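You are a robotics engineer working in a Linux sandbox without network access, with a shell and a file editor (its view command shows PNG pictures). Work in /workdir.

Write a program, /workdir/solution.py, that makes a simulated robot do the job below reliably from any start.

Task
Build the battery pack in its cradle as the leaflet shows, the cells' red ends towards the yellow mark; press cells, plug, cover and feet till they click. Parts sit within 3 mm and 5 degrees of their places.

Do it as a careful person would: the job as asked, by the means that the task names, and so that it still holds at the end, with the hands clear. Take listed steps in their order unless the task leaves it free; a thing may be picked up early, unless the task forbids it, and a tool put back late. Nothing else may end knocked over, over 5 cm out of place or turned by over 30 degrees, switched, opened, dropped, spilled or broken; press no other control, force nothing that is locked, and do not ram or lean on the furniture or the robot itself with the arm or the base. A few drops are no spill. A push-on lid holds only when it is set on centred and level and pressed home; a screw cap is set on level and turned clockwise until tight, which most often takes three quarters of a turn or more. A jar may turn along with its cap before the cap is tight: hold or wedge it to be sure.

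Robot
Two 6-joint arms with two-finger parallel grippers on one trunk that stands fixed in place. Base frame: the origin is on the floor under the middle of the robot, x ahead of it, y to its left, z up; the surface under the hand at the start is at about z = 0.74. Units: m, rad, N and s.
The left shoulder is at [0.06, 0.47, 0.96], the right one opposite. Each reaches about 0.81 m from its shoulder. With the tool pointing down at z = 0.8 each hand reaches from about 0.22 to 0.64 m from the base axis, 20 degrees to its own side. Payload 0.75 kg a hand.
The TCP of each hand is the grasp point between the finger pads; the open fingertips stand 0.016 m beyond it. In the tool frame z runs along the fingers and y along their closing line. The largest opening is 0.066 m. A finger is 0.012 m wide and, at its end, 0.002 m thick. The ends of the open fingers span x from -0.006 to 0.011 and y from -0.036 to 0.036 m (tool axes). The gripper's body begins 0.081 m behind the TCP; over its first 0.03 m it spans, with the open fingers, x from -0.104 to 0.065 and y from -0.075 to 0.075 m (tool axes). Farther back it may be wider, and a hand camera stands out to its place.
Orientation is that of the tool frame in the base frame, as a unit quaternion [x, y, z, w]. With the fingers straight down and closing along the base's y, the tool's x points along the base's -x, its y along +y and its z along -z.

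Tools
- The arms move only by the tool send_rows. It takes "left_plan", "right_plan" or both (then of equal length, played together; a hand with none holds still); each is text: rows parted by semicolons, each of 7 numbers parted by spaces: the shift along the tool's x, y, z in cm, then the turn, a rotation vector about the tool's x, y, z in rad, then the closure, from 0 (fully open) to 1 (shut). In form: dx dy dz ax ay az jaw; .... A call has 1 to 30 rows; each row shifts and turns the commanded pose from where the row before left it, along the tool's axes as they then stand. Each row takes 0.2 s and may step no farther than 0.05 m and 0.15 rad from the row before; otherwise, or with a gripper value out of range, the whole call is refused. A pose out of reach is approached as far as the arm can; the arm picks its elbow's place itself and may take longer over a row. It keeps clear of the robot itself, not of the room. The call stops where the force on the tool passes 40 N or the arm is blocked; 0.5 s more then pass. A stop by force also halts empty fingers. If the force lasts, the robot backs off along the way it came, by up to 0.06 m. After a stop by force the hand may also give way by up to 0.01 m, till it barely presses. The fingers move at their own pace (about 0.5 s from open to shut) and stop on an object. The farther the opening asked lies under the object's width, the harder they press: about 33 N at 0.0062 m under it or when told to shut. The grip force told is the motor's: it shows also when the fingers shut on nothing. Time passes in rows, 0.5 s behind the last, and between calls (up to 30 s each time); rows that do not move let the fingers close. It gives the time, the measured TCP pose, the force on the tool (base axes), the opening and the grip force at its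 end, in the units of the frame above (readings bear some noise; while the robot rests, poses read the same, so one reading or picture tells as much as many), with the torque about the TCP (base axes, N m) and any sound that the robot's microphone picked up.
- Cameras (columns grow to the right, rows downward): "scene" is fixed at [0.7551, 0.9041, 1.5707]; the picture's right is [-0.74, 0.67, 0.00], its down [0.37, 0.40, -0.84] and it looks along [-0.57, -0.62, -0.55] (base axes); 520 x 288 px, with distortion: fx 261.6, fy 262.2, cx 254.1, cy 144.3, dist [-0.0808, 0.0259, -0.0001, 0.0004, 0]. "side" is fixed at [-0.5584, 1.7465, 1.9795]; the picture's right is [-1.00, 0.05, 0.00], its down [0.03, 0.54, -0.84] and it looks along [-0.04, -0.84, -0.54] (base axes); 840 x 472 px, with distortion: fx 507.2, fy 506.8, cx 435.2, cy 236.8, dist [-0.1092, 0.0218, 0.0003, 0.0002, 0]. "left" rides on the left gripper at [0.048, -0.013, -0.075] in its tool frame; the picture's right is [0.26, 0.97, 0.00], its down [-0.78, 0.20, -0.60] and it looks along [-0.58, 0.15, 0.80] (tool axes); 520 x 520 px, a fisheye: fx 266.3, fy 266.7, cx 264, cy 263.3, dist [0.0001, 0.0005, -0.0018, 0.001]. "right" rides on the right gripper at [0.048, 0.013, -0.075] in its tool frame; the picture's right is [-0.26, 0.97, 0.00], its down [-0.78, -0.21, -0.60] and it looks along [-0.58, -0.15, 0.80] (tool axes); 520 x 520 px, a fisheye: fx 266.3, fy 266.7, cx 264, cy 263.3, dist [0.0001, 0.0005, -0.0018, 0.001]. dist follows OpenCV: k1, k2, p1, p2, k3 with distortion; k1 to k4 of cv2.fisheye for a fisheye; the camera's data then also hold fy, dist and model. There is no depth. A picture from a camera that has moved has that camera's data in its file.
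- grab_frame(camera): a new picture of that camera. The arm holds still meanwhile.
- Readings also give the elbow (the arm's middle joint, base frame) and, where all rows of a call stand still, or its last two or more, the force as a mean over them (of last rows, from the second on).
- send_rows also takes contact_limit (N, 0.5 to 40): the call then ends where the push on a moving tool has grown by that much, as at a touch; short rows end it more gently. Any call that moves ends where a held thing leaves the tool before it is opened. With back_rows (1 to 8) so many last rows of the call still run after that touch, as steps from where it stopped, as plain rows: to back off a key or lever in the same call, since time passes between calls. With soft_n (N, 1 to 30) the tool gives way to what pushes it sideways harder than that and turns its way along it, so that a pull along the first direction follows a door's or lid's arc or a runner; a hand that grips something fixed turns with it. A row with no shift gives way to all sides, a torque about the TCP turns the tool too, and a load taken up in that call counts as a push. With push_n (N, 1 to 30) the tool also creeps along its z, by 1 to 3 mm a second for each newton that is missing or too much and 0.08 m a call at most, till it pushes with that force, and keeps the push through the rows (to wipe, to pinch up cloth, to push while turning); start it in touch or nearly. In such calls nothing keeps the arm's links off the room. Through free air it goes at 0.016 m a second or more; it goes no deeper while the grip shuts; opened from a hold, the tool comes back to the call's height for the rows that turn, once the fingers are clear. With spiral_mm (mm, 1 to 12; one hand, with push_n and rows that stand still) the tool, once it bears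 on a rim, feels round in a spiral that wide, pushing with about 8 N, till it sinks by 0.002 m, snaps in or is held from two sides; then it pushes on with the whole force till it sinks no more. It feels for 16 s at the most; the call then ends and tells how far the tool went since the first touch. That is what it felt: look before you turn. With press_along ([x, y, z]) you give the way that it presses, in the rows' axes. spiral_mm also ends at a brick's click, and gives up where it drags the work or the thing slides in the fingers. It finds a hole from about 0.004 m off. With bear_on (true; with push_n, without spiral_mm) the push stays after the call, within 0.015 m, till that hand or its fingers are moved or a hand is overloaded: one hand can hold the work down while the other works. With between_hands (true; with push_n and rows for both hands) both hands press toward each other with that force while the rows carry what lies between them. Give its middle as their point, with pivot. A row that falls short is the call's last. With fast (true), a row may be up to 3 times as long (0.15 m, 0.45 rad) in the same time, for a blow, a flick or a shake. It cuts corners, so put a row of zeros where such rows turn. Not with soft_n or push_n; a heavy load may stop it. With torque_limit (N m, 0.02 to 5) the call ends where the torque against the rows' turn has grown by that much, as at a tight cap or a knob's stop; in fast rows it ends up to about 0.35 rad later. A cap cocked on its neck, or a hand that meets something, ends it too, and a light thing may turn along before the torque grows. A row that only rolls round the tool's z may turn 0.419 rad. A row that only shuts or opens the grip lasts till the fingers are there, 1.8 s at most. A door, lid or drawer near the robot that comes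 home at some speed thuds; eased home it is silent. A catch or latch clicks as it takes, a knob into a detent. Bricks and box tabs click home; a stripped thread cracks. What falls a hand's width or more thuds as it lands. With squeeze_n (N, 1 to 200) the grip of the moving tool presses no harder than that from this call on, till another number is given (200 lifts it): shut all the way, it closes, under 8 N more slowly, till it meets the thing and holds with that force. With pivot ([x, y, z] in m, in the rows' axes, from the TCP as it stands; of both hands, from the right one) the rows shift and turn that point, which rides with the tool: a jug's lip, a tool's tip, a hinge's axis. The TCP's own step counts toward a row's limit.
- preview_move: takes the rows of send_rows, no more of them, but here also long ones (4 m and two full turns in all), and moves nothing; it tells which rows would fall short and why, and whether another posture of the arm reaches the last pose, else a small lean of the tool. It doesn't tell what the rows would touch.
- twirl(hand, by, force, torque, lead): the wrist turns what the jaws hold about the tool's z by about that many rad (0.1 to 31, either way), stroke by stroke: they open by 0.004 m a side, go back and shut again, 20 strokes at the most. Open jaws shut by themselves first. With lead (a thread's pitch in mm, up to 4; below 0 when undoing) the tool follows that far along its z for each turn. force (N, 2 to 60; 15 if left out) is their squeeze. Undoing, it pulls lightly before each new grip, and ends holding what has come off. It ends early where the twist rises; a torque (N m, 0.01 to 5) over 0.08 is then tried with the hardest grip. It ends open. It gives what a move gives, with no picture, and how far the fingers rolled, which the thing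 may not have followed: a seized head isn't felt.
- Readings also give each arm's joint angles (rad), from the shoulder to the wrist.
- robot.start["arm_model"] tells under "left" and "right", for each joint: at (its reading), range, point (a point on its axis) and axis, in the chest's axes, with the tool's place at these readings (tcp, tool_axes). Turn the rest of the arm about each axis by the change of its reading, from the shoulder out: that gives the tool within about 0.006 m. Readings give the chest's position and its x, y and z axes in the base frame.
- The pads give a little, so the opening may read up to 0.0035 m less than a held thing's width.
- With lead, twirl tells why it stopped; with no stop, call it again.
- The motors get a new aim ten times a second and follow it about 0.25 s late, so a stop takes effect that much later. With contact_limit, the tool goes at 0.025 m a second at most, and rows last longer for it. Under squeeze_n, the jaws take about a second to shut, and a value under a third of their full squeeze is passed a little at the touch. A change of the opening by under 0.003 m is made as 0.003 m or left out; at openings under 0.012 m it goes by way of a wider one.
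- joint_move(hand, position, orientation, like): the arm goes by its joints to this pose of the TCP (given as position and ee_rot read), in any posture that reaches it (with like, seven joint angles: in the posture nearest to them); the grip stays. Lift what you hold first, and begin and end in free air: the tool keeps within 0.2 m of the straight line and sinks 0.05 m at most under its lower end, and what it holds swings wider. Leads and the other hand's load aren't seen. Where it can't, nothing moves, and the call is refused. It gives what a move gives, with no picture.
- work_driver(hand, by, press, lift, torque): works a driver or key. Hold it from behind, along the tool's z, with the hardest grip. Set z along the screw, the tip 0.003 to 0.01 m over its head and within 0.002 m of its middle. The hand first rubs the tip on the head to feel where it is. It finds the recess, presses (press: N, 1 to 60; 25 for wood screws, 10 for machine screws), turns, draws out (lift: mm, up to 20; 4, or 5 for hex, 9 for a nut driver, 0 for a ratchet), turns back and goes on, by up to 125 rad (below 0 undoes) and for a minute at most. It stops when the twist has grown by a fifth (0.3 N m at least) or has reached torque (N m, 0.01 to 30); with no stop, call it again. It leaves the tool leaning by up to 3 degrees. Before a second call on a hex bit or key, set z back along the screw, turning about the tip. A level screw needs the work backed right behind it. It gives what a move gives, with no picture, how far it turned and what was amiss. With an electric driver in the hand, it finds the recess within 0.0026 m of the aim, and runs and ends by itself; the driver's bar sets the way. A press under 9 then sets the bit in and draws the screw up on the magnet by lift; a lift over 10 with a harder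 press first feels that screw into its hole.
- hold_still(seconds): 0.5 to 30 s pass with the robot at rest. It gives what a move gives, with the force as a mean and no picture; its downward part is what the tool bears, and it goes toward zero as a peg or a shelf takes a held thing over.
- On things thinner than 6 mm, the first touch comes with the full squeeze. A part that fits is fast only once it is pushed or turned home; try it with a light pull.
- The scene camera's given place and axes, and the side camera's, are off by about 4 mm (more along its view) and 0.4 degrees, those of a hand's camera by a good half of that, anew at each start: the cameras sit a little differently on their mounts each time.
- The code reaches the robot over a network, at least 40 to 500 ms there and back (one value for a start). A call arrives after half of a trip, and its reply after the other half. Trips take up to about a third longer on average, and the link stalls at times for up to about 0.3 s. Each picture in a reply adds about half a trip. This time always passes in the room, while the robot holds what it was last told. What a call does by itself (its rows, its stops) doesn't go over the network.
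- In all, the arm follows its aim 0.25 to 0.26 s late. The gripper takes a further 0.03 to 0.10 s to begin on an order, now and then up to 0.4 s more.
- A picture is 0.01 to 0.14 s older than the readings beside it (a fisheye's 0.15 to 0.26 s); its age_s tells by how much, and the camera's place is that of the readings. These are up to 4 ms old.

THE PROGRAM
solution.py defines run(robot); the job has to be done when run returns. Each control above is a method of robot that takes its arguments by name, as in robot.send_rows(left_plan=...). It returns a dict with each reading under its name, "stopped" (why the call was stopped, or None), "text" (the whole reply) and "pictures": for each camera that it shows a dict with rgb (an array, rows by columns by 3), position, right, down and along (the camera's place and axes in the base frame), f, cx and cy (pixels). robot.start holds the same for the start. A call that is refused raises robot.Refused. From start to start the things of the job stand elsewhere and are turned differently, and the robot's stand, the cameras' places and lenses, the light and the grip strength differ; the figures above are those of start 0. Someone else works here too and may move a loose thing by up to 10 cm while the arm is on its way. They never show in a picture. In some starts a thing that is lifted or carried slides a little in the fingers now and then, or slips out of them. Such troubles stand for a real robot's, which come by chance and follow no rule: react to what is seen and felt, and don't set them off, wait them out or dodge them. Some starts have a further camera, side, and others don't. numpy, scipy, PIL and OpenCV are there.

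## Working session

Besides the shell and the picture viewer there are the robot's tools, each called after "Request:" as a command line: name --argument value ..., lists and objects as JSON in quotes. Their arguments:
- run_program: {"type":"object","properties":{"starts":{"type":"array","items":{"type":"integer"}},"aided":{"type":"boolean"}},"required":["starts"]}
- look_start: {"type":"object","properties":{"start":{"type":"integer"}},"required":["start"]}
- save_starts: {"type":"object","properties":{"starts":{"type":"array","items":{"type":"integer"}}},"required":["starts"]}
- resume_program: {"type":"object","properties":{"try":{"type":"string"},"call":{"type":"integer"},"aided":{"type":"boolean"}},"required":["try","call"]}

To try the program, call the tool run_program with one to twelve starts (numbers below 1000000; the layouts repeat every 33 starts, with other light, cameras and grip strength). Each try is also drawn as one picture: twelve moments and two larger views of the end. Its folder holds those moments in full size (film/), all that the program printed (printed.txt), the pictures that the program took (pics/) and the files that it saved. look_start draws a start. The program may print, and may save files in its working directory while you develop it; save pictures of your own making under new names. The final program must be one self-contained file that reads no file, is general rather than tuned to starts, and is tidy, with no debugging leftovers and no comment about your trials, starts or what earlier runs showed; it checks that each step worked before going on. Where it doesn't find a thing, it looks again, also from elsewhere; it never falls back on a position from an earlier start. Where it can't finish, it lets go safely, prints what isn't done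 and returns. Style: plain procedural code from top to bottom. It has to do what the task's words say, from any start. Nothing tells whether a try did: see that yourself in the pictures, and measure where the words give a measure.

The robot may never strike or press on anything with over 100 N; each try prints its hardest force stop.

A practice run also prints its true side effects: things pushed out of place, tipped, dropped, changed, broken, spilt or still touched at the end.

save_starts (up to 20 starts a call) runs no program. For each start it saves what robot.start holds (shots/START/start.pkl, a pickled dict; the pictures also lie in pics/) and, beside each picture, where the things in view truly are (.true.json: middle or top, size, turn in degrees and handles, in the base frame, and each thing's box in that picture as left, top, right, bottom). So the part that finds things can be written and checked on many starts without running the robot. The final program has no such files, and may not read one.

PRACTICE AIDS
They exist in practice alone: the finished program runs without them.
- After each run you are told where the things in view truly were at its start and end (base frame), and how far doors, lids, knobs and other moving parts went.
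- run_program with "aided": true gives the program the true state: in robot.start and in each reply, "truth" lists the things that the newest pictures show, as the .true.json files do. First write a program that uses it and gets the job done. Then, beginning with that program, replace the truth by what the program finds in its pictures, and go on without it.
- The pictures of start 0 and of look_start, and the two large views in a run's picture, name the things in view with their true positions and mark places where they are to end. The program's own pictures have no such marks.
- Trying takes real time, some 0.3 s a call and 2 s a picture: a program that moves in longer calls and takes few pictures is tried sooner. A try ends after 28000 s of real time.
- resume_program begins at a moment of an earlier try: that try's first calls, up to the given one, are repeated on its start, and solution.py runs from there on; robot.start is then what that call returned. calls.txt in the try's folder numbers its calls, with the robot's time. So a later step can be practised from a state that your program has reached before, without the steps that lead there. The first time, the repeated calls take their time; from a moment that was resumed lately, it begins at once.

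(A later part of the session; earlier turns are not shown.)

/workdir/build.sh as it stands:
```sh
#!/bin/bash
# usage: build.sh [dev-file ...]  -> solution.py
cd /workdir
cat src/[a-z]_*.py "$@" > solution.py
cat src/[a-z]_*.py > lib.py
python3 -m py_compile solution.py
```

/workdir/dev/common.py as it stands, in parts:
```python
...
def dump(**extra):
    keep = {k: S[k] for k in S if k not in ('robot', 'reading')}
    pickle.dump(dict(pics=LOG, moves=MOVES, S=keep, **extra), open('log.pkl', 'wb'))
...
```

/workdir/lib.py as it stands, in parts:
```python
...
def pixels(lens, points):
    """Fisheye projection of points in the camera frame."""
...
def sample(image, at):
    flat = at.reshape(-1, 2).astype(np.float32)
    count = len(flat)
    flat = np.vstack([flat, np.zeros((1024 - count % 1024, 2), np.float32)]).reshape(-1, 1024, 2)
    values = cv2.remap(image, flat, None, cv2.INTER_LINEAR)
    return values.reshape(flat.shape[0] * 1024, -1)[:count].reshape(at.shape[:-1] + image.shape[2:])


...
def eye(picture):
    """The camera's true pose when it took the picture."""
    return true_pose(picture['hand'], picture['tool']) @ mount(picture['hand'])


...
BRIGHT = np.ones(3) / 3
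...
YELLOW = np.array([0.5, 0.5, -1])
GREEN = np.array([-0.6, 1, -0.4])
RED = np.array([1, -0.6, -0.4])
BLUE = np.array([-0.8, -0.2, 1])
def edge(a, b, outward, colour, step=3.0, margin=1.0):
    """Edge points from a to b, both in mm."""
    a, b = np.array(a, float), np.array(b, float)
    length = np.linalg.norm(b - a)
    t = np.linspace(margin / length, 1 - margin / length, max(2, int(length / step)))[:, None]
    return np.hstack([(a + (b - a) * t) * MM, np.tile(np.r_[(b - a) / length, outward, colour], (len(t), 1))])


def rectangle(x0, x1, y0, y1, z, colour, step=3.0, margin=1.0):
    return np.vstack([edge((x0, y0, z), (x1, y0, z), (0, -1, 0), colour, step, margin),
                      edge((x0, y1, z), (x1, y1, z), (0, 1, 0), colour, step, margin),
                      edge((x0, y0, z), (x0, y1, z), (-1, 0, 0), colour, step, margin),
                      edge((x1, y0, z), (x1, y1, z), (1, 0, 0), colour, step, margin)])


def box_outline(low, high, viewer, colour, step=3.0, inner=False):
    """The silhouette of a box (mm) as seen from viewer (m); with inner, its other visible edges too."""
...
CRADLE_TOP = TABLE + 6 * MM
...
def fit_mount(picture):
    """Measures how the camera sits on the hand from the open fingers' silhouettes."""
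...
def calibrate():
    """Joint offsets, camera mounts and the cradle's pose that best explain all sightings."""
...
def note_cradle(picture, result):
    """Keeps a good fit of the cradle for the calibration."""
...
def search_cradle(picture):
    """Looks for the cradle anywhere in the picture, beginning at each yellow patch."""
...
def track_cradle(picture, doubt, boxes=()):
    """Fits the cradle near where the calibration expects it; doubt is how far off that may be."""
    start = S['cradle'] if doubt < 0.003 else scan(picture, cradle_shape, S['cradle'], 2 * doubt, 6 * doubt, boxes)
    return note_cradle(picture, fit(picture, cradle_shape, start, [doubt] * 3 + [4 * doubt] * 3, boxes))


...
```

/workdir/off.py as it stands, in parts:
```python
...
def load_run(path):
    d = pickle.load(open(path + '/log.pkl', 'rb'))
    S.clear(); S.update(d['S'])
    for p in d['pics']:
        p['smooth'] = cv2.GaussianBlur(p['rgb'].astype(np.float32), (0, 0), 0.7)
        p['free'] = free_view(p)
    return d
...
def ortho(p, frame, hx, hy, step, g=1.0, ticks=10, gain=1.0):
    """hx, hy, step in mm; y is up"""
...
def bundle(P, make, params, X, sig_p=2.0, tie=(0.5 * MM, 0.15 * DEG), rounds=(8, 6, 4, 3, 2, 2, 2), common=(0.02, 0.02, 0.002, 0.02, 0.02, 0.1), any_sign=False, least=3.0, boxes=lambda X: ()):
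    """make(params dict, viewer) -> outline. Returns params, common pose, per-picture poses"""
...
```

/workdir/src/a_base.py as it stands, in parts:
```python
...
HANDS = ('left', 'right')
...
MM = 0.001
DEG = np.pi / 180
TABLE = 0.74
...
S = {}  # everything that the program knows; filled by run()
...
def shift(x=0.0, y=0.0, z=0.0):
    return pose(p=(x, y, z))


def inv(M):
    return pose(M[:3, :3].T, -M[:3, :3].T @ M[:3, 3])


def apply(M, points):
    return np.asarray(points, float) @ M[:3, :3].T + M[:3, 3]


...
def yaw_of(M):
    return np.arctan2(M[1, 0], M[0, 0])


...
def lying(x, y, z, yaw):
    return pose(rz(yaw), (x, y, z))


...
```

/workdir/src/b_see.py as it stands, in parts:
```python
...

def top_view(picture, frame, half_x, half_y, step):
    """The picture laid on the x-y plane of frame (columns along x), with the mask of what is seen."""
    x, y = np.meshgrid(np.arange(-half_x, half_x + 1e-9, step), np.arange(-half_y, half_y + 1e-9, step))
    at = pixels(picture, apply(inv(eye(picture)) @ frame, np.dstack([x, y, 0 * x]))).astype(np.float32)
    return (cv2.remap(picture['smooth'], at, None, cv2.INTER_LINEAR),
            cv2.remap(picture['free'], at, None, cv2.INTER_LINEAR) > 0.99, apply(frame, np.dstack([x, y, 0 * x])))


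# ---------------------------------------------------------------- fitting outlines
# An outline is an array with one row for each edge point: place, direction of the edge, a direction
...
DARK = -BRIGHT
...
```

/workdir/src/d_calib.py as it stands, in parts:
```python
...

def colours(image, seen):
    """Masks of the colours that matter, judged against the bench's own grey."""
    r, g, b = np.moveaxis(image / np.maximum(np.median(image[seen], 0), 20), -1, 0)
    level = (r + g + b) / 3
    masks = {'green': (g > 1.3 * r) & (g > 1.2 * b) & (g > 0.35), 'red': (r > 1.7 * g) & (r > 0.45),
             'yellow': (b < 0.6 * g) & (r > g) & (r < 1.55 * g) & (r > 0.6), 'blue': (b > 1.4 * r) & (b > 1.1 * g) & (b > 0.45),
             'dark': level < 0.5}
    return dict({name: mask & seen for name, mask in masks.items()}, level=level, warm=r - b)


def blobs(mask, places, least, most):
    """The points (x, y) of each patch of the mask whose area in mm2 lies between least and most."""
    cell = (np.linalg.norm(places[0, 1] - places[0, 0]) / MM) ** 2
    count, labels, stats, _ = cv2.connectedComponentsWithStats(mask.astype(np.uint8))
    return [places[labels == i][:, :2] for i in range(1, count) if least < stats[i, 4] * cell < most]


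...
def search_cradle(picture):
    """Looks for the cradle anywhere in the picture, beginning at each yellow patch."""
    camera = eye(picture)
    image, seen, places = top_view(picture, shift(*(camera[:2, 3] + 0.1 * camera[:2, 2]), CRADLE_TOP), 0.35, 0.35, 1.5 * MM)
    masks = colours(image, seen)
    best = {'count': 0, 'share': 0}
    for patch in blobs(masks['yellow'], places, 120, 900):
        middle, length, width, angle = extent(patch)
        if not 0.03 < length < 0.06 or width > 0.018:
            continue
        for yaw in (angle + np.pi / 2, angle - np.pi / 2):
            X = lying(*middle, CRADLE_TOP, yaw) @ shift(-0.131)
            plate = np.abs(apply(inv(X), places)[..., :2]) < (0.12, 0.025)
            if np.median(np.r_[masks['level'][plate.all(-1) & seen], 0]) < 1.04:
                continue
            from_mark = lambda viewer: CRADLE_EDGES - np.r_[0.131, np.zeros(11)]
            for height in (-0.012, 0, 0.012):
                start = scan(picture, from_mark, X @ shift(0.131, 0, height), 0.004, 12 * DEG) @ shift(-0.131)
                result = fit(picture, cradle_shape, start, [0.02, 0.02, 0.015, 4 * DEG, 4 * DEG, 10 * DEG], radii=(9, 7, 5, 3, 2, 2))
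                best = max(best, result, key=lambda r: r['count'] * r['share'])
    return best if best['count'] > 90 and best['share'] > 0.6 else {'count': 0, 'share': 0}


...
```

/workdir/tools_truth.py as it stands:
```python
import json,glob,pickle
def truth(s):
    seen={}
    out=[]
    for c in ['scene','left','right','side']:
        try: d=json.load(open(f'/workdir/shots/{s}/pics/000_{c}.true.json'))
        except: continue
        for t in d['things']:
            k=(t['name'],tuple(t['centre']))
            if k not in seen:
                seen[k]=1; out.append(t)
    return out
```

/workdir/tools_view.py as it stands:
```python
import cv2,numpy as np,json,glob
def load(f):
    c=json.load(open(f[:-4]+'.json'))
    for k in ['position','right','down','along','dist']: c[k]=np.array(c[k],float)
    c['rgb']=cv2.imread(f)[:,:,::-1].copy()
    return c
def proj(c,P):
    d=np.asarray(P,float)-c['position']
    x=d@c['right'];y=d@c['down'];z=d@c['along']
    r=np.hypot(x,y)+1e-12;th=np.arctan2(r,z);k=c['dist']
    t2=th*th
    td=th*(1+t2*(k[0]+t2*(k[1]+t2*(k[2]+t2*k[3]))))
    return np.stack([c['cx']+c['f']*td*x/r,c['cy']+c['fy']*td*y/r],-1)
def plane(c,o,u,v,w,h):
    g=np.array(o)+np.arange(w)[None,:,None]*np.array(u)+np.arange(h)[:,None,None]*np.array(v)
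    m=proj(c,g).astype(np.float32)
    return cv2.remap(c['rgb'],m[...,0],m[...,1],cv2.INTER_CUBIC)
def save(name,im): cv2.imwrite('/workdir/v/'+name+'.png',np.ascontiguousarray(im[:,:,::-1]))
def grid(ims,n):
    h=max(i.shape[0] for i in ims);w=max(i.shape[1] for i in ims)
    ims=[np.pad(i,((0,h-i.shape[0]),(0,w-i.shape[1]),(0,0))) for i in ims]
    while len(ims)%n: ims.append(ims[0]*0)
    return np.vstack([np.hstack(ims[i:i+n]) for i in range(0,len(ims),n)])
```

View /workdir/v/a.png

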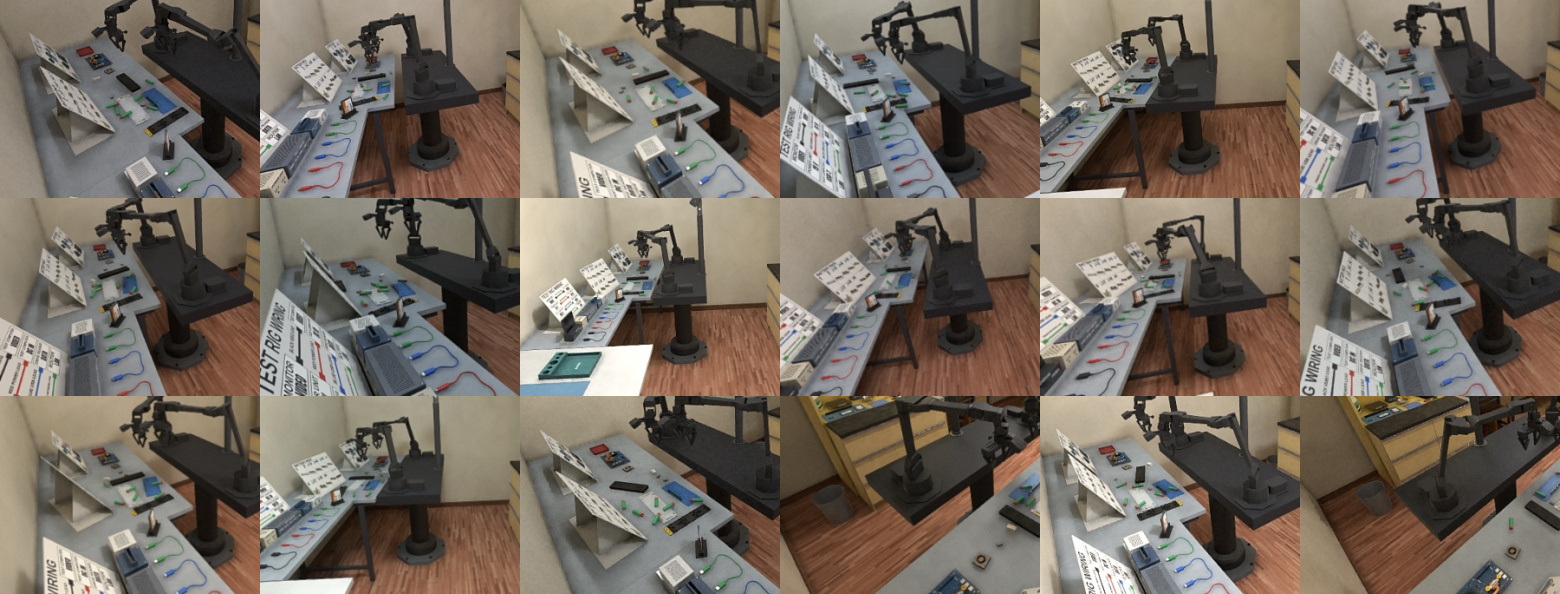

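```bash
cd /workdir && cat > /tmp/prep.py <<'E'
from off import *
import sys
class R: pass
for s in (0,1,2,5,10,19,22,27):
    d=load_run(f'runs/010_start{s}')
    if s in (5,19,0):
        S['sightings']=[]; S['offsets']={h:np.zeros(6) for h in HANDS}; S['mount']={h:np.zeros(6) for h in HANDS}
        P=d['pics'][:8]
        for p in P[:6]: fit_mount(p)
        calibrate()
        f=sorted(((search_cradle(p),p) for p in P),key=lambda a:-a[0]['count']); r,p=f[0]
        S['cradle']=lying(*r['pose'][:2,3],CRADLE_TOP,yaw_of(r['pose'])); note_cradle(p,r); calibrate()
        for k in range(2):
          for q in P:
            if q['hand']=='right' and q is not p and k==0 and track_cradle(q,0.006): calibrate()
            if q['hand']=='left' and k==1 and track_cradle(q,0.015): calibrate()
        print(s,[ (x[0][0]) for x in S['sightings'] if x[1] is not None])
    import os; os.makedirs(f'data/{s}',exist_ok=True)
    pickle.dump(dict(S=dict(S),pics=[{k:v for k,v in p.items() if k not in('smooth','free')} for p in d['pics']]),open(f'data/{s}/log.pkl','wb'))
E
./py /tmp/prep.py; cat > /tmp/a.py <<'E'
from off import *
from tools_truth import truth
rows=[]
for s in (0,1,2,5,10,19,22,27):
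    d=load_run(f'data/{s}'); ims=[]
    for t in truth(s):
        if t['name'] in('rubber foot','plug block'):
            c=np.array(t['centre']); c[2]=0.752
            P=[p for p in d['pics'][:8] if sample(p['free'],pixels(p,apply(inv(eye(p)),c[None])))[0]>0.99]
            P.sort(key=lambda p:np.linalg.norm(eye(p)[:3,3]-c))
            for k in range(3 if t['name'][0]=='r' else 2):
                ims.append(ortho(P[k],shift(*c),35,35,0.4,1,0) if k<len(P) else np.zeros((176,176,3),np.uint8))
    rows.append(grid(ims,8))
save('a',grid(rows,1))
for s in range(33):
    print(s,[(t['centre'][:2],t['yaw']) for t in truth(s) if t['name']=='cell holder'],end='; ')
E
./py /tmp/a.py
```

```text
0 ['r', 'r', 'r', 'l', 'l', 'l']
5 ['r', 'r', 'r', 'l', 'l', 'l']
19 ['r', 'r', 'r', 'l', 'l', 'l']
0 [([0.349, -0.07], -88.0)]; 1 [([0.35, 0.041], -89.0)]; 2 [([0.324, 0.041], -88.0)]; 3 [([0.37, -0.111], -93.0)]; 4 [([0.328, 0.047], -91.0)]; 5 [([0.342, -0.071], -86.0)]; 6 [([0.329, -0.025], -96.0)]; 7 [([0.334, -0.042], -96.0)]; 8 [([0.344, 0.062], -93.0)]; 9 [([0.273, 0.114], -92.0)]; 10 [([0.307, 0.049], -89.0)]; 11 [([0.387, -0.039], -98.0)]; 12 [([0.313, -0.011], -97.0)]; 13 [([0.388, -0.055], -88.0)]; 14 [([0.342, -0.022], -95.0)]; 15 [([0.336, -0.08], -86.0)]; 16 [([0.321, -0.008], -85.0)]; 17 [([0.34, 0.003], -79.0)]; 18 [([0.403, 0.0], -90.0)]; 19 [([0.315, -0.035], -90.0)]; 20 [([0.365, -0.127], -89.0)]; 21 [([0.353, -0.05], -90.0)]; 22 [([0.334, -0.019], -81.0)]; 23 [([0.353, 0.0], -90.0)]; 24 [([0.391, -0.027], -104.0)]; 25 [([0.342, -0.082], -91.0)]; 26 [([0.353, 0.1], -90.0)]; 27 [([0.403, 0.1], -90.0)]; 28 [([0.341, 0.09], -85.0)]; 29 [([0.353, 0.05], -90.0)]; 30 [([0.4, -0.045], -89.0)]; 31 [([0.275, -0.13], -83.0)]; 32 [([0.33, -0.064], -83.0)]; 
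```

View /workdir/v/a.png

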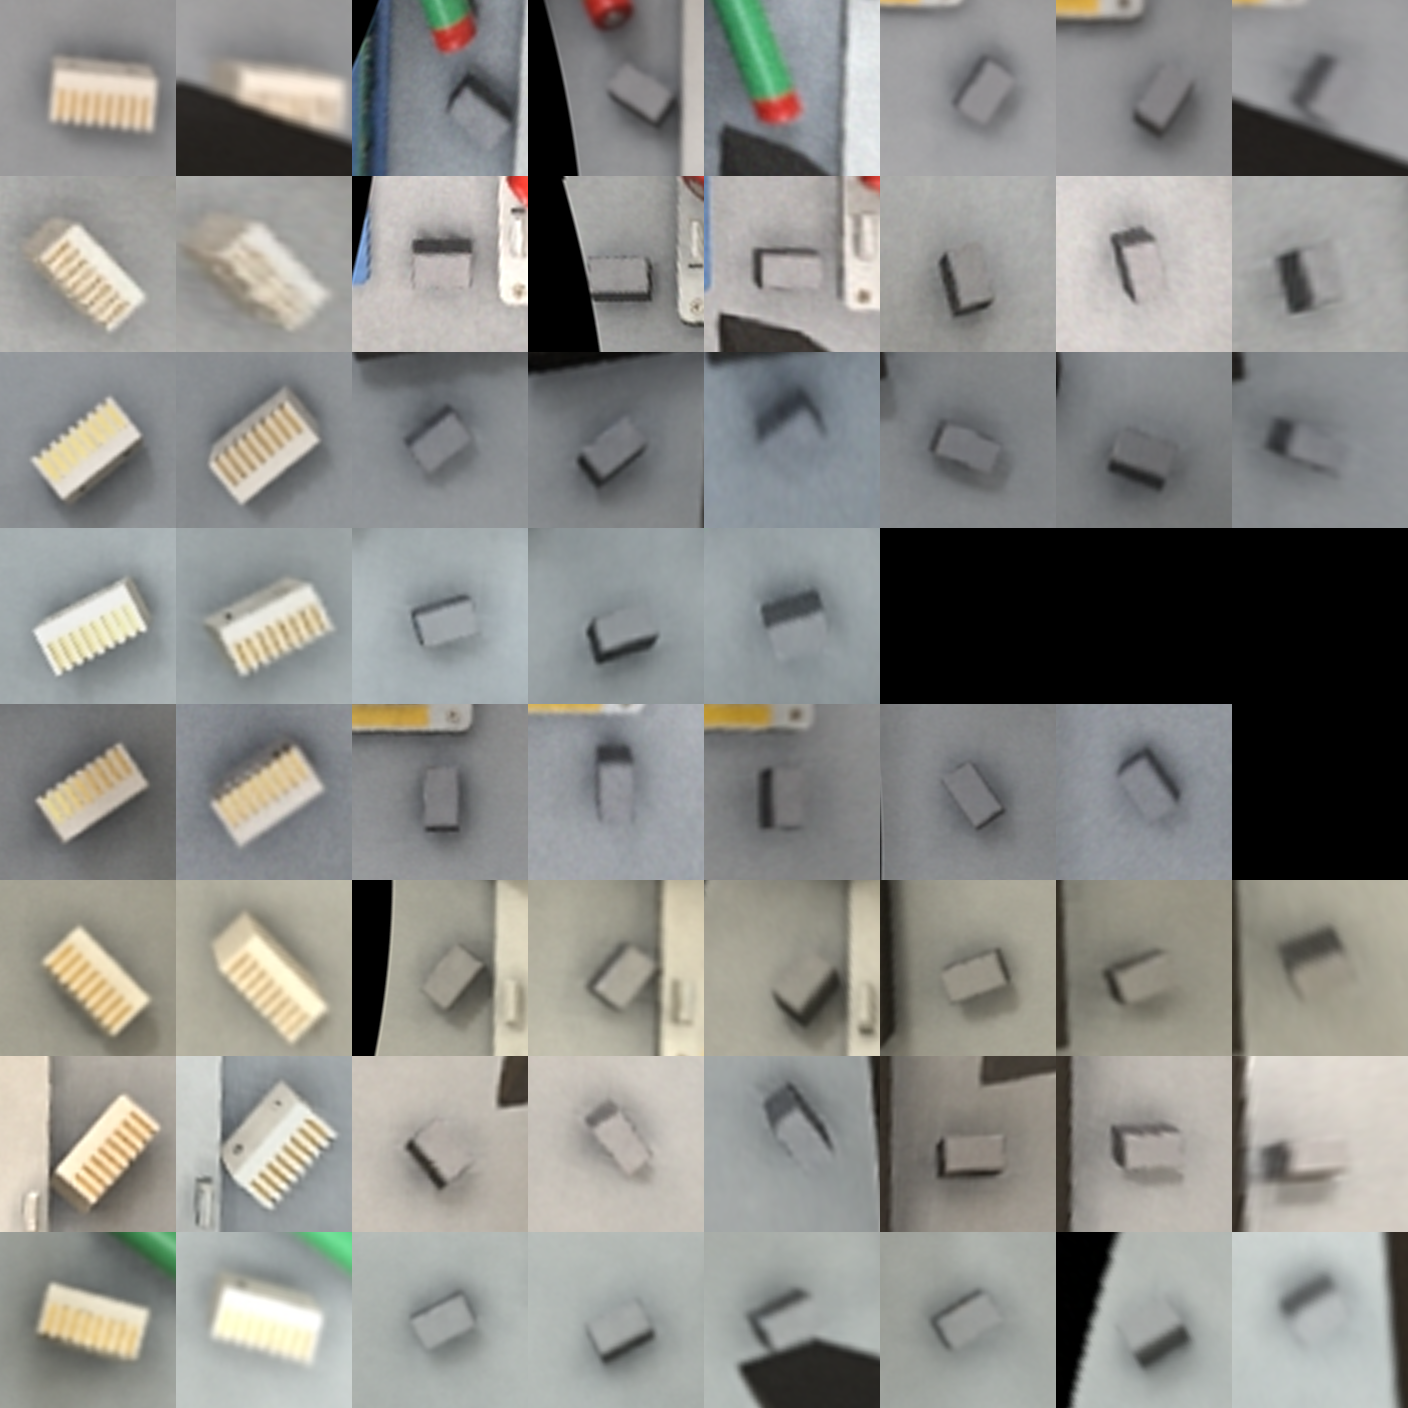

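```bash
cd /workdir
cat > /tmp/a.py <<'E'
from off import *
d=load_run('runs/011_start0')
T=lambda *t:[p for p in d['pics'] if p.get('tag') in t]
def arc(x,r,a0,a1,outward,colour,n=9):
    a=np.linspace(a0,a1,n+2)[1:-1]; c,s=np.cos(a),np.sin(a)
    out=np.c_[0*a+outward,0*a,0*a] if outward else np.c_[0*a,c,s]
    return np.c_[np.c_[0*a+x,r*c,r*s]*MM,0*a,-s,c,out,np.tile(colour,(n,1))]
def cell(q,v):
    v=v/MM; r=q['r']; mid=np.arctan2(v[2],v[1]); half=np.arccos(r/np.hypot(v[1],v[2])); E=[]
    for a in (mid-half,mid+half):
        n=np.array([0,np.cos(a),np.sin(a)])
        E+=[edge(n*r+[-31,0,0],n*r+[21,0,0],n,GREEN,2),edge(n*q['rr']+[24,0,0],n*q['rr']+[31,0,0],n,RED,2)]
    E.append(arc(q['b'],r,mid-half*.85,mid+half*.85,-1,(RED-GREEN)/2))
    for x,rr,c,s in ((q['p'],q['rr'],RED,1),(-q['m'],r,GREEN,-1)):
        E.append(arc(x,rr,mid+half,mid+2*np.pi-half,s,c) if v[0]*s>32.5 else arc(x,rr,mid-half*.85,mid+half*.85,s,c))
    return np.vstack(E)
q=dict(r=9,rr=9,b=22.5,p=32.5,m=32.5); sig=dict(r=1,rr=1,b=2,p=0.01,m=2)
for X,P in ((lying(.569,-.188,.749,171*DEG),T('cradle','foot')),(lying(.414,-.019,.749,-66*DEG),T('board')),(lying(.433,-.146,.752,-153*DEG),T('board','cradle','cover')[:1]+T('board','cradle'))):
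    q2,X,Xs=bundle(P,cell,q,X,sig,common=(.01,.01,.003,1e-4,.1,.1),rounds=(12,8,6,4,3,2,2,2))
    print(X[:3,0])
def box(c,inner=False): return lambda q,v: box_outline((-q['a'],-q['b'],0),(q['a'],q['b'],q['h']),v,c,1.5,inner)
print('plug'); bundle(T('plug'),box(BRIGHT),dict(a=10,b=20,h=16),lying(.552,-.513,.74,-94*DEG),1,rounds=(12,8,6,4,3,2,2,2))
print('foot'); bundle(T('foot','cradle'),lambda q,v:rectangle(-q['a'],q['a'],-q['b'],q['b'],q['h'],BRIGHT,1.5),dict(a=12,b=7,h=12),lying(.543,-.263,.74,-122*DEG),1,rounds=(12,8,6,4,3,2,2,2),least=1.5)
print('board'); bundle(T('board'),box(GREEN),dict(a=62,b=.8,h=18),lying(.388,-.063,.744,-88*DEG),1,rounds=(12,8,6,4,3,2,2,2))
print('holder'); bundle(T('board','shell'),box(BLUE),dict(a=122,b=46,h=4),lying(.348,-.064,.74,-87.5*DEG),2,rounds=(12,8,6,4,3,2,2,2))
print('cradle')
def cr(q,v): return np.vstack([rectangle(-q['a'],q['a'],-q['b'],q['b'],0,BRIGHT,4,5),edge((q['y1'],-22,0),(q['y1'],22,0),(1,0,0),YELLOW),*(edge((128,q['yw']*s,0),(135,q['yw']*s,0),(0,s,0),YELLOW,2) for s in (1,-1))])
bundle([p for p in d['pics'][4:] if p.get('tag') in(None,'cradle','board','foot')],cr,dict(a=137,b=40,y1=135.6,yw=21.8),S['cradle'],1,rounds=(4,3,2,2,2))
E
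./py /tmp/a.py
```

```text
{'r': '8.90±0.06', 'rr': '8.95±0.11', 'b': '22.90±0.18', 'p': '32.50±0.01', 'm': '30.72±0.36'} rms 0.3 389 pose [ 568.55 -184.52  749.39] [  0.6   -0.05 172.1 ]
scatter [0.11 0.16 0.06 0.   0.01 0.02]
[-0.99  0.14  0.01]
{'r': '8.74±0.07', 'rr': '8.62±0.13', 'b': '22.74±0.18', 'p': '32.50±0.01', 'm': '31.16±0.36'} rms 0.31 304 pose [410.18 -16.79 749.89] [ -0.35  -0.53 -65.45]
scatter [0.13 0.16 0.09 0.   0.02 0.01]
[ 0.42 -0.91  0.01]
{'r': '8.94±0.04', 'rr': '8.86±0.12', 'b': '22.76±0.16', 'p': '32.50±0.01', 'm': '31.08±0.23'} rms 0.35 489 pose [ 431.63 -143.72  752.51] [   8.04    1.93 -151.89]
scatter [0.21 0.23 0.16 0.   0.   0.02]
[-0.88 -0.47 -0.11]
plug
{'a': '9.92±0.10', 'b': '19.88±0.17', 'h': '16.31±0.62'} rms 0.29 388 pose [ 554.92 -513.07  741.06] [  0.01  -0.56 -94.02]
scatter [0.11 0.17 0.17 0.01 0.01 0.01]
foot
{'a': '11.49±0.11', 'b': '6.71±0.07', 'h': '11.76±0.90'} rms 0.54 165 pose [ 543.16 -262.75  739.02] [   0.04   -0.43 -121.71]
scatter [0.13 0.07 0.03 0.   0.   0.01]
board
{'a': '61.41±0.33', 'b': '0.94±0.10', 'h': '16.96±0.30'} rms 0.32 567 pose [387.19 -61.78 745.12] [ -0.07   0.2  -86.89]
scatter [0.07 0.2  0.06 0.02 0.02 0.03]
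holder
{'a': '121.76±0.21', 'b': '45.84±0.08', 'h': '0.48±0.35'} rms 0.42 4127 pose [347.85 -64.19 742.76] [  0.25  -0.06 -86.84]
scatter [0.23 0.43 0.38 0.04 0.05 0.04]
cradle
{'a': '136.98±0.13', 'b': '39.80±0.05', 'y1': '135.51±0.14', 'yw': '21.87±0.10'} rms 0.27 2238 pose [492.1  -92.58 745.7 ] [  0.29  -0.18 -89.18]
scatter [0.2  0.18 0.15 0.01 0.03 0.03]
```

```bash
cd /workdir && cat > src/c_shapes.py <<'E'


# ---------------------------------------------------------------- the things' shapes (mm)
# Each thing has x along its length and z up, from the middle of its underside. The shell's x points to its
# tongue, the cradle's to its mark. Cell and plug are taken from their centres: a cell's x points to its
# red end, the plug's to its comb.

# The silhouettes of the open fingers in the tool frame: ends of each edge and the way out of it.
FINGER_EDGES = [((7.5, 32.8, 16.7), (0.6, 32.4, 15.2), (0, 0, 1)), ((7.5, -33.3, 16.7), (0.6, -32.6, 15.3), (0, 0, 1)),
                ((-1.05, 32.25, 12.01), (-16.46, 36.15, -41.5), (-1, -1, 0)),
                ((-1.45, -32.28, 12.11), (-17.68, -35.61, -41.22), (-1, 1, 0)),
                ((8.62, 34.4, 14.78), (11.53, 62.45, -21.17), (1, 1, 0.5)),
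                ((8.44, -34.94, 14.76), (12.53, -63.35, -20.83), (1, -1, 0.5))]
CRADLE_TOP = TABLE + 6 * MM
CRADLE_EDGES = np.vstack([rectangle(-137, 137, -39.9, 39.9, 0, BRIGHT, 4, 5),
                          edge((135.6, -22, 0), (135.6, 22, 0), (1, 0, 0), YELLOW),
                          *(edge((128, 21.8 * s, 0), (135.6, 21.8 * s, 0), (0, s, 0), YELLOW, 2) for s in (1, -1))])
TONGUE_EDGES = np.vstack([edge((126.7, -27, 3.7), (126.7, 27, 3.7), (1, 0, 0), YELLOW, 2),
                          *(edge((111, 27.1 * s, 3.7), (126.7, 27.1 * s, 3.7), (0, s, 0), YELLOW, 2) for s in (1, -1))])


def cradle_shape(viewer):
    return CRADLE_EDGES


def holder_shape(viewer):
    return rectangle(-121.8, 121.8, -45.9, 45.9, 3, BLUE, 5, 4)


def shell_shape(viewer):
    body = box_outline((-110, -28.8, 0), (110, 28.8, 7.5), viewer, DARK)
    return np.vstack([body[body[:, 0] < 0.1095], TONGUE_EDGES])


def cover_shape(viewer):
    return box_outline((-110, -29, 0), (110, 29, 16.2), viewer, DARK)


def board_shape(viewer):
    return box_outline((-61.6, -0.9, 0.5), (61.6, 0.9, 18), viewer, GREEN, 2)


def plug_shape(viewer):
    return box_outline((-8, -19.9, -9.9), (8, 19.9, 9.9), viewer, BRIGHT, 1.5)


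def foot_shape(viewer):
    """The top, which is lighter than the sides and than the shade around them."""
    return rectangle(-11.6, 11.6, -6.7, 6.7, 12, BRIGHT, 1.2)


def arc(x, first, last, outward, colour):
    angle = np.linspace(first, last, 11)[1:-1]
    c, s, none = np.cos(angle), np.sin(angle), 0 * angle
    return np.c_[np.c_[none + x, 8.9 * c, 8.9 * s] * MM, none, -s, c, none + outward, none, none, np.tile(colour, (9, 1))]


def cell_shape(viewer):
    middle = np.arctan2(viewer[2], viewer[1])
    half = np.arccos(min(8.9 * MM / np.hypot(viewer[1], viewer[2]), 0.9))
    near, far = (middle - 0.85 * half, middle + 0.85 * half), (middle + half, middle + 2 * np.pi - half)
    edges = [arc(21.7, *near, -1, (RED - GREEN) / 2), arc(31.4, *(far if viewer[0] > 0.032 else near), 1, RED),
             arc(-32.2, *(far if viewer[0] < -0.032 else near), -1, GREEN)]
    for angle in (middle - half, middle + half):
        out = np.array([0, np.cos(angle), np.sin(angle)])
        edges += [edge(out * 8.9 + [a, 0, 0], out * 8.9 + [b, 0, 0], out, colour, 2)
                  for a, b, colour in ((-32, 20, GREEN), (23, 30, RED))]
    return np.vstack(edges)


SHAPES = {'cradle': cradle_shape, 'holder': holder_shape, 'shell': shell_shape, 'cover': cover_shape,
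          'board': board_shape, 'plug': plug_shape, 'foot': foot_shape, 'cell': cell_shape}


def mirrored(*boxes):
    """The boxes (x0, x1, y0, y1, z0, z1) and their images on the other sides of both middle lines."""
    return [(*sorted([sx * b[0], sx * b[1]]), *sorted([sy * b[2], sy * b[3]]), *b[4:])
            for b in boxes for sx in (1, -1) for sy in (1, -1)]


# What each thing takes up; the first box is its bulk, which hides what lies behind it.
SOLIDS = {
    'cradle': [(-137, 137, -40, 40, -6, 0)] + mirrored((96, 114, 30, 37, 0, 8), (119, 126, 0, 18, 0, 8)),
    'holder': [(-122, 122, -46, 46, 0, 4)] + mirrored((0, 108, 21, 28, 0, 10), (47, 56, 34, 44, 0, 10)),
    'shell': [(-110, 128, -29, 29, 0, 3)] + mirrored(
        (0, 110, 27, 29, 0, 8), (33, 37, 6, 24, 0, 15), (103, 108, 6, 24, 0, 15), (53, 66, 0, 5, 0, 14),
        *((x - 4, x + 4, y - 1, y + 1, 0, 13) for x in (24, 46, 94) for y in (4, 24.5))),
    'cover': [(-110, 110, -29, 29, 0, 16)] + mirrored((63.5, 92.5, 0, 9.5, 0, 21)),
    'board': [(-62, 62, -1, 1, 0, 18)],
    'plug': [(-8, 8, -20, 20, -10, 10)],
    'foot': [(-12, 12, -7, 7, 0, 12)],
    'cell': [(-32, 32, -7.5, 7.5, -7.5, 7.5)] + [(x, x + 22, -w, w, -h, h) for x in (-33, -11, 11) for w, h in ((9, 3.5), (5, 9))],
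}


def corners(box):
    return MM * np.array([[x, y, z] for x in box[:2] for y in box[2:4] for z in box[4:]])


def bulk(thing, grow=0.0):
    box = np.reshape(SOLIDS[thing['kind']][0], (3, 2)) * MM
    return thing['pose'], box[:, 0] - grow, box[:, 1] + grow


def others(*but):
    """The bulks of all known things but those given."""
    return [bulk(thing, MM) for thing in S['things'] if not any(thing is one for one in but)
            and thing['kind'] not in ('holder', 'shell')]
E
python3 - <<'E'
s=open('/workdir/src/d_calib.py').read()
a=s.index('def colours'); b=s.index('def blobs')
s=s[:a]+s[b:]
s=s.replace("""    image, seen, places = top_view(picture, shift(*(camera[:2, 3] + 0.1 * camera[:2, 2]), CRADLE_TOP), 0.35, 0.35, 1.5 * MM)
    masks = colours(image, seen)
""","""    places = plane(camera[:2, 3] + 0.1 * camera[:2, 2], (0.35, 0.35), CRADLE_TOP, 1.5 * MM)
    masks, seen = evidence([picture], places, ('yellow', 'level'))
""").replace("blobs(masks['yellow'], places","blobs(masks['yellow'] > 0.5, places").replace("if np.median(np.r_[masks['level'][plate.all(-1) & seen], 0]) < 1.04:","if np.median(np.r_[masks['level'][plate.all(-1) & seen], 0]) < 0.04:")
open('/workdir/src/d_calib.py','w').write(s)
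s=open('/workdir/src/b_see.py').read()
a=s.index('def top_view'); b=s.index('# ---------------------------------------------------------------- fitting')
s=s[:a]+'''def bench_grey(picture):
    """The colour that the bare bench has, or would have, at each pixel."""
    camera = eye(picture)
    places = plane(np.clip(camera[:2, 3], (0.42, -0.45), (0.5, 0.15)), (0.2, 0.3), TABLE, 6 * MM)
    at = pixels(picture, apply(inv(camera), places.reshape(-1, 3)))
    at = at[sample(picture['free'], at) > 0.99]
    colour = np.log(sample(picture['smooth'], at) + 4)
    level = colour.mean(1)
    tint = colour - level[:, None]
    grey = (np.abs(tint).max(1) < 0.2) & (level > np.log(55))
    if grey.sum() < 50:
        return np.full(3, 140.0)
    terms = lambda u, v: np.stack([1 + 0 * u, u, v, u * u, u * v, v * v], -1)
    A = terms(*(at / 260 - 1).T)
    field, own_tint = np.r_[np.percentile(level[grey], 40), np.zeros(5)], np.median(tint[grey], 0)
    for tolerance in (0.2, 0.15, 0.12, 0.1):
        bare = (np.abs(level - A @ field) < tolerance) & (np.abs(tint - own_tint).max(1) < tolerance / 3)
        if bare.sum() > 20:
            field = np.linalg.solve(A[bare].T @ A[bare] + np.diag([0, 3, 3, 8, 8, 8]), A[bare].T @ level[bare])
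            own_tint = np.median(tint[bare], 0)
    v, u = np.mgrid[:picture['rgb'].shape[0], :picture['rgb'].shape[1]] / 260 - 1
    return np.exp((terms(u, v) @ field)[..., None] + own_tint)


def layers(picture):
    """For each colour that matters, how surely each pixel has it; level is the log of its brightness."""
    if 'layers' not in picture:
        r, g, b = np.moveaxis(np.log((picture['smooth'] + 4) / bench_grey(picture)), -1, 0).astype(np.float32)
        level = (r + g + b) / 3
        ramp = lambda value, low, high: np.clip((value - low) / (high - low), 0, 1)
        tint = np.maximum(np.abs(r - g), np.abs(b - g))
        picture['layers'] = {
            'green': ramp(np.minimum(g - r, g - b + 0.1), 0.15, 0.35) * ramp(g, -1.5, -1.1),
            'red': ramp(r - g, 0.45, 0.7) * ramp(r, -1.0, -0.7),
            'yellow': ramp(g - b, 0.35, 0.55) * ramp(r - g, -0.08, 0) * ramp(r - g, 0.55, 0.4) * ramp(r, -0.6, -0.4),
            'blue': ramp(np.minimum(b - r, b - g + 0.2), 0.25, 0.45) * ramp(b, -0.9, -0.6),
            'dark': ramp(level, -0.55, -0.8) * ramp(tint, 0.45, 0.3),
            'cream': ramp(r, 0.06, 0.2) * ramp(r - g, 0.3, 0.2),
            'gold': ramp(g - b, 0.06, 0.25) * ramp(r, -0.25, 0) * ramp(r - g, 0.4, 0.3) * ramp(r - g, -0.08, -0.02),
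            'plain': ramp(tint, 0.13, 0.08) * ramp(level, 0.2, 0.13) * ramp(level, -0.55, -0.4),
            'floor': ramp(r - b, 0.25, 0.4) * ramp(r - g, 0.12, 0.2) * ramp(r - g, 0.8, 0.65),
            'level': np.clip(level, -0.5, 0.2)}
    return picture['layers']


def plane(middle, half, z, step):
    """A grid of points at height z, with columns along x."""
    x, y = np.meshgrid(*(np.arange(c - h, c + h + 1e-9, step) for c, h in zip(middle, half)))
    return np.dstack([x, y, z + 0 * x]).astype(np.float32)


def evidence(pictures, places, names):
    """The named layers at the places, the nearest views counting most, and where anything was seen."""
    total, sums = 1e-9, dict.fromkeys(names, 0)
    for picture in pictures:
        points = apply(inv(eye(picture)), places)
        at = pixels(picture, points).astype(np.float32)
        weight = (cv2.remap(picture['free'], at, None, cv2.INTER_LINEAR) > 0.99) / (10 * np.linalg.norm(points, axis=-1)) ** 6
        total = total + weight
        for name in names:
            sums[name] = sums[name] + weight * cv2.remap(layers(picture)[name], at, None, cv2.INTER_LINEAR)
    return {name: (value / total).astype(np.float32) for name, value in sums.items()}, total > 1e-6


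'''+s[b:]
open('/workdir/src/b_see.py','w').write(s)
E
cat > src/e_find.py <<'E'


# ---------------------------------------------------------------- finding things

# How each kind looks from above: the height of that view, then weighted patches (mm) of the colour layers.
PATTERNS = {
    'holder': (4, [('blue', 1, (-120, 120, -44, 44))]),
    'shell': (5, [('dark', 0.7, (-108, 106, -27, 27)), ('yellow', 0.3, (112, 126, -25, 25)),
                  ('dark', -0.15, (-110, 110, 34, 42)), ('dark', -0.15, (-110, 110, -42, -34))]),
    'cover': (10, [('dark', 1, (-108, 108, -27, 27)), ('dark', -0.2, (-110, 110, 38, 46)), ('dark', -0.2, (-110, 110, -46, -38)),
                   ('dark', -0.15, (118, 126, -27, 27)), ('dark', -0.15, (-126, -118, -27, 27))]),
    'cell': (10, [('green', 0.55, (-30, 19, -6, 6)), ('red', 0.45, (23, 31, -6, 6))]),
    'board': (14, [('green', 1, (-60, 60, -2, 2)), ('green', -0.3, (-60, 60, 10, 14)), ('green', -0.3, (-60, 60, -14, -10))]),
    'plug': (15, [('cream', 0.8, (-8, 8, -18, 18)), ('gold', 0.5, (-8, 8, -18, 18)), ('cream', -0.25, (-26, -18, -20, 20)),
                  ('cream', -0.25, (18, 26, -20, 20)), ('cream', -0.25, (-10, 10, 28, 36)), ('cream', -0.25, (-10, 10, -36, -28))]),
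    'foot': (12, [('level', 4, (-10, 10, -5, 5)), ('level', -1.2, (-12, 12, 8, 11)), ('level', -1.2, (-12, 12, -11, -8)),
                  ('level', -0.8, (13, 16, -7, 7)), ('level', -0.8, (-16, -13, -7, 7)), ('plain', 0.3, (-10, 10, -5, 5))]),
}
GRID = 2 * MM
BENCH_MIDDLE, BENCH_HALF = (0.5, -0.1), (0.32, 0.6)


def paint(image, places, points, value):
    """Fills the hull of the points in an image that lies on the grid of places."""
    step = places[0, 1, 0] - places[0, 0, 0]
    hull = cv2.convexHull(np.int32(np.round((points[:, :2] - places[0, 0, :2]) / step * 16)))
    cv2.fillConvexPoly(image, hull, value, cv2.LINE_8, 4)


def candidates(pictures, kind, middle, half, taken, count):
    """The best places for a thing of that kind, apart from the things taken: (score, pose) each."""
    height, patches = PATTERNS[kind]
    places = plane(middle, half, TABLE + height * MM, GRID)
    names = sorted({name for name, _, _ in patches})
    maps, seen = evidence(pictures, places, names)
    stack = np.dstack([maps[name] for name in names])
    for thing in taken:
        for box in SOLIDS[thing['kind']][:1]:
            paint(stack, places, apply(thing['pose'], corners(np.add(box, [-3, 3] * 3))), (0,) * 4)
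    size = int(max(np.hypot(max(np.abs(box[:2])), max(np.abs(box[2:]))) for _, _, box in patches) * MM / GRID) + 1
    stack = cv2.copyMakeBorder(stack, size, size, size, size, cv2.BORDER_CONSTANT)
    u, v = np.meshgrid(*[np.arange(-size, size + 1) * GRID / MM] * 2)
    best, angles = np.full(seen.shape, -9.0), np.zeros(seen.shape)
    for angle in np.arange(0, 360 if kind in ('shell', 'cell') else 180, 4 if size > 25 else 7.5) * DEG:
        x, y = u * np.cos(angle) + v * np.sin(angle), v * np.cos(angle) - u * np.sin(angle)
        kernel = np.zeros(u.shape + (len(names),), np.float32)
        for name, weight, (x0, x1, y0, y1) in patches:
            inside = np.clip(np.minimum.reduce([x - x0, x1 - x, y - y0, y1 - y]) * MM / GRID + 0.5, 0, 1)
            kernel[..., names.index(name)] += weight * inside / inside.sum()
        score = cv2.matchTemplate(stack, kernel, cv2.TM_CCORR)
        angles[score > best] = angle
        best = np.maximum(best, score)
    found = []
    for _ in range(count):
        at = np.unravel_index(best.argmax(), best.shape)
        X = lying(*places[at][:2], TABLE, angles[at])
        found.append((best[at], X))
        paint(best, places, apply(X, corners(np.add(SOLIDS[kind][0], [-5, 5] * 3))), -9)
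    return found
E
./build.sh; cat > /tmp/a.py <<'E'
from off import *
from tools_truth import truth
import time
names={'holder':'cell holder','shell':'battery shell','cover':'battery cover','cell':'battery cell','board':'protection board','plug':'plug block','foot':'rubber foot'}
for s in (0,1,2,5,10,19,22,27):
    d=load_run(f'data/{s}'); P=d['pics'][:8]; T=truth(s); taken=[dict(kind='cradle',pose=S['cradle'])]; t0=time.time(); line=f'{s}: '
    for kind,n in (('holder',1),('shell',1),('cover',1),('cell',6),('board',1),('plug',1),('foot',2)):
        C=candidates(P,kind,BENCH_MIDDLE,BENCH_HALF,[t for t in taken if t['kind'] not in('holder','cradle') or kind in('plug','foot')],n+2)
        tt=[t for t in T if t['name']==names[kind]]
        line+=kind+' '
        for i,(sc,X) in enumerate(C):
            e=min([np.linalg.norm(X[:2,3]-t['centre'][:2]) for t in tt]+[9])
            line+=f"{sc:.2f}{'' if e<0.02 else 'x'} "
            if i<n: taken.append(dict(kind=kind,pose=X))
    print(line,round(time.time()-t0,1))
E
./py /tmp/a.py
```

```text
0: holder 0.86x 0.44x 0.43x shell 0.71x 0.69x 0.43 cover 0.99 0.51x 0.45x cell 0.84 0.82 0.80 0.73 0.57 0.51x 0.50x 0.46 board 0.43x 0.41x 0.39x plug 1.02 0.69x 0.54x foot 1.27x 1.23x 1.21x 1.16x  10.3
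1: holder 0.86 0.44x 0.43x shell 0.98 0.68x 0.42x cover 0.99 0.53x 0.48x cell 0.98 0.95 0.93 0.92 0.85 0.82 0.55x 0.52 board 0.27x 0.24 0.18x plug 0.89 0.60x 0.60x foot 1.70x 1.61x 1.59x 1.59x  6.9
2: holder 0.90 0.46x 0.43x shell 0.99 0.68x 0.40x cover 0.99 0.47x 0.46x cell 0.95 0.95 0.95 0.91 0.90 0.88 0.53 0.51 board 0.23x 0.19x 0.13x plug 1.08 0.64x 0.62x foot 1.81x 1.80x 1.63x 1.61x  7.0
5: holder 0.86 0.44x 0.43x shell 0.94 0.68x 0.40x cover 1.00 0.52x 0.41x cell 0.95 0.89 0.85 0.85 0.84 0.83 0.56x 0.53 board 0.49x 0.44x 0.40x plug 1.01 0.70x 0.62x foot 1.41x 1.31x 1.25x 1.22x  7.7
10: holder 0.87 0.46x 0.43x shell 0.99 0.69x 0.39x cover 0.99 0.41x 0.40x cell 0.97 0.94 0.93 0.93 0.88 0.86 0.55x 0.51 board 0.24x 0.20x 0.18x plug 1.13 0.59x 0.59x foot 2.12x 1.66x 1.64x 1.61x  6.4
19: holder 0.96 0.47x 0.46x shell 0.84 0.70x 0.39x cover 1.00 0.54x 0.48x cell 0.93 0.91 0.89 0.87 0.83 0.76 0.51 0.51x board 0.42x 0.37x 0.37x plug 1.03 0.64x 0.62x foot 1.50x 1.30x 1.23 1.23x  6.7
22: holder 0.86 0.45x 0.42x shell 0.98 0.68x 0.39x cover 0.99 0.51x 0.45x cell 0.94 0.93 0.92 0.90 0.86 0.83 0.60 0.56x board 0.41x 0.28x 0.27x plug 0.96 0.68x 0.62x foot 1.76x 1.67x 1.67x 1.45x  7.2
27: holder 0.96 0.46x 0.46x shell 0.99 0.66x 0.40x cover 1.00 0.53x 0.48x cell 0.93 0.93 0.92 0.92 0.91 0.83 0.54 0.52 board 0.34x 0.32x 0.23x plug 1.08 0.62x 0.57x foot 1.65x 1.64x 1.59x 1.58x  6.5
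```

```bash
cd /workdir && cat > /tmp/a.py <<'E'
from off import *
ims=[]
for s in (0,1):
    d=load_run(f'data/{s}'); P=d['pics'][:8]
    print(S['cradle'][:3,3],S['offsets'])
    for p in P:
        L=layers(p); L['r'],L['g'],L['b']=np.moveaxis(p['smooth']/bench_grey(p)*140,-1,0).astype(np.float32).copy()
    pl=plane(BENCH_MIDDLE,BENCH_HALF,0.752,0.0015)
    m,seen=evidence(P,pl,list(L))
    R=lambda a:np.ascontiguousarray(np.clip(a,0,255).astype(np.uint8).transpose(1,0,2)[::-1,::-1])
    ims+=[R(np.dstack([m['r'],m['g'],m['b']])),R(255*np.dstack([m['floor'],m['green'],m['plain']]))]
save('a',grid(ims,2))
E
./py /tmp/a.py
```

```text
[ 0.5  -0.1   0.75] {'left': array([-0.  ,  0.02,  0.01,  0.01, -0.08,  0.09]), 'right': array([-0.02, -0.  , -0.  ,  0.03, -0.02, -0.01])}
[0.49 0.05 0.75] {'left': array([ 0.01, -0.  , -0.  , -0.04, -0.01, -0.  ]), 'right': array([ 0.02,  0.01, -0.  , -0.07, -0.  ,  0.07])}
```

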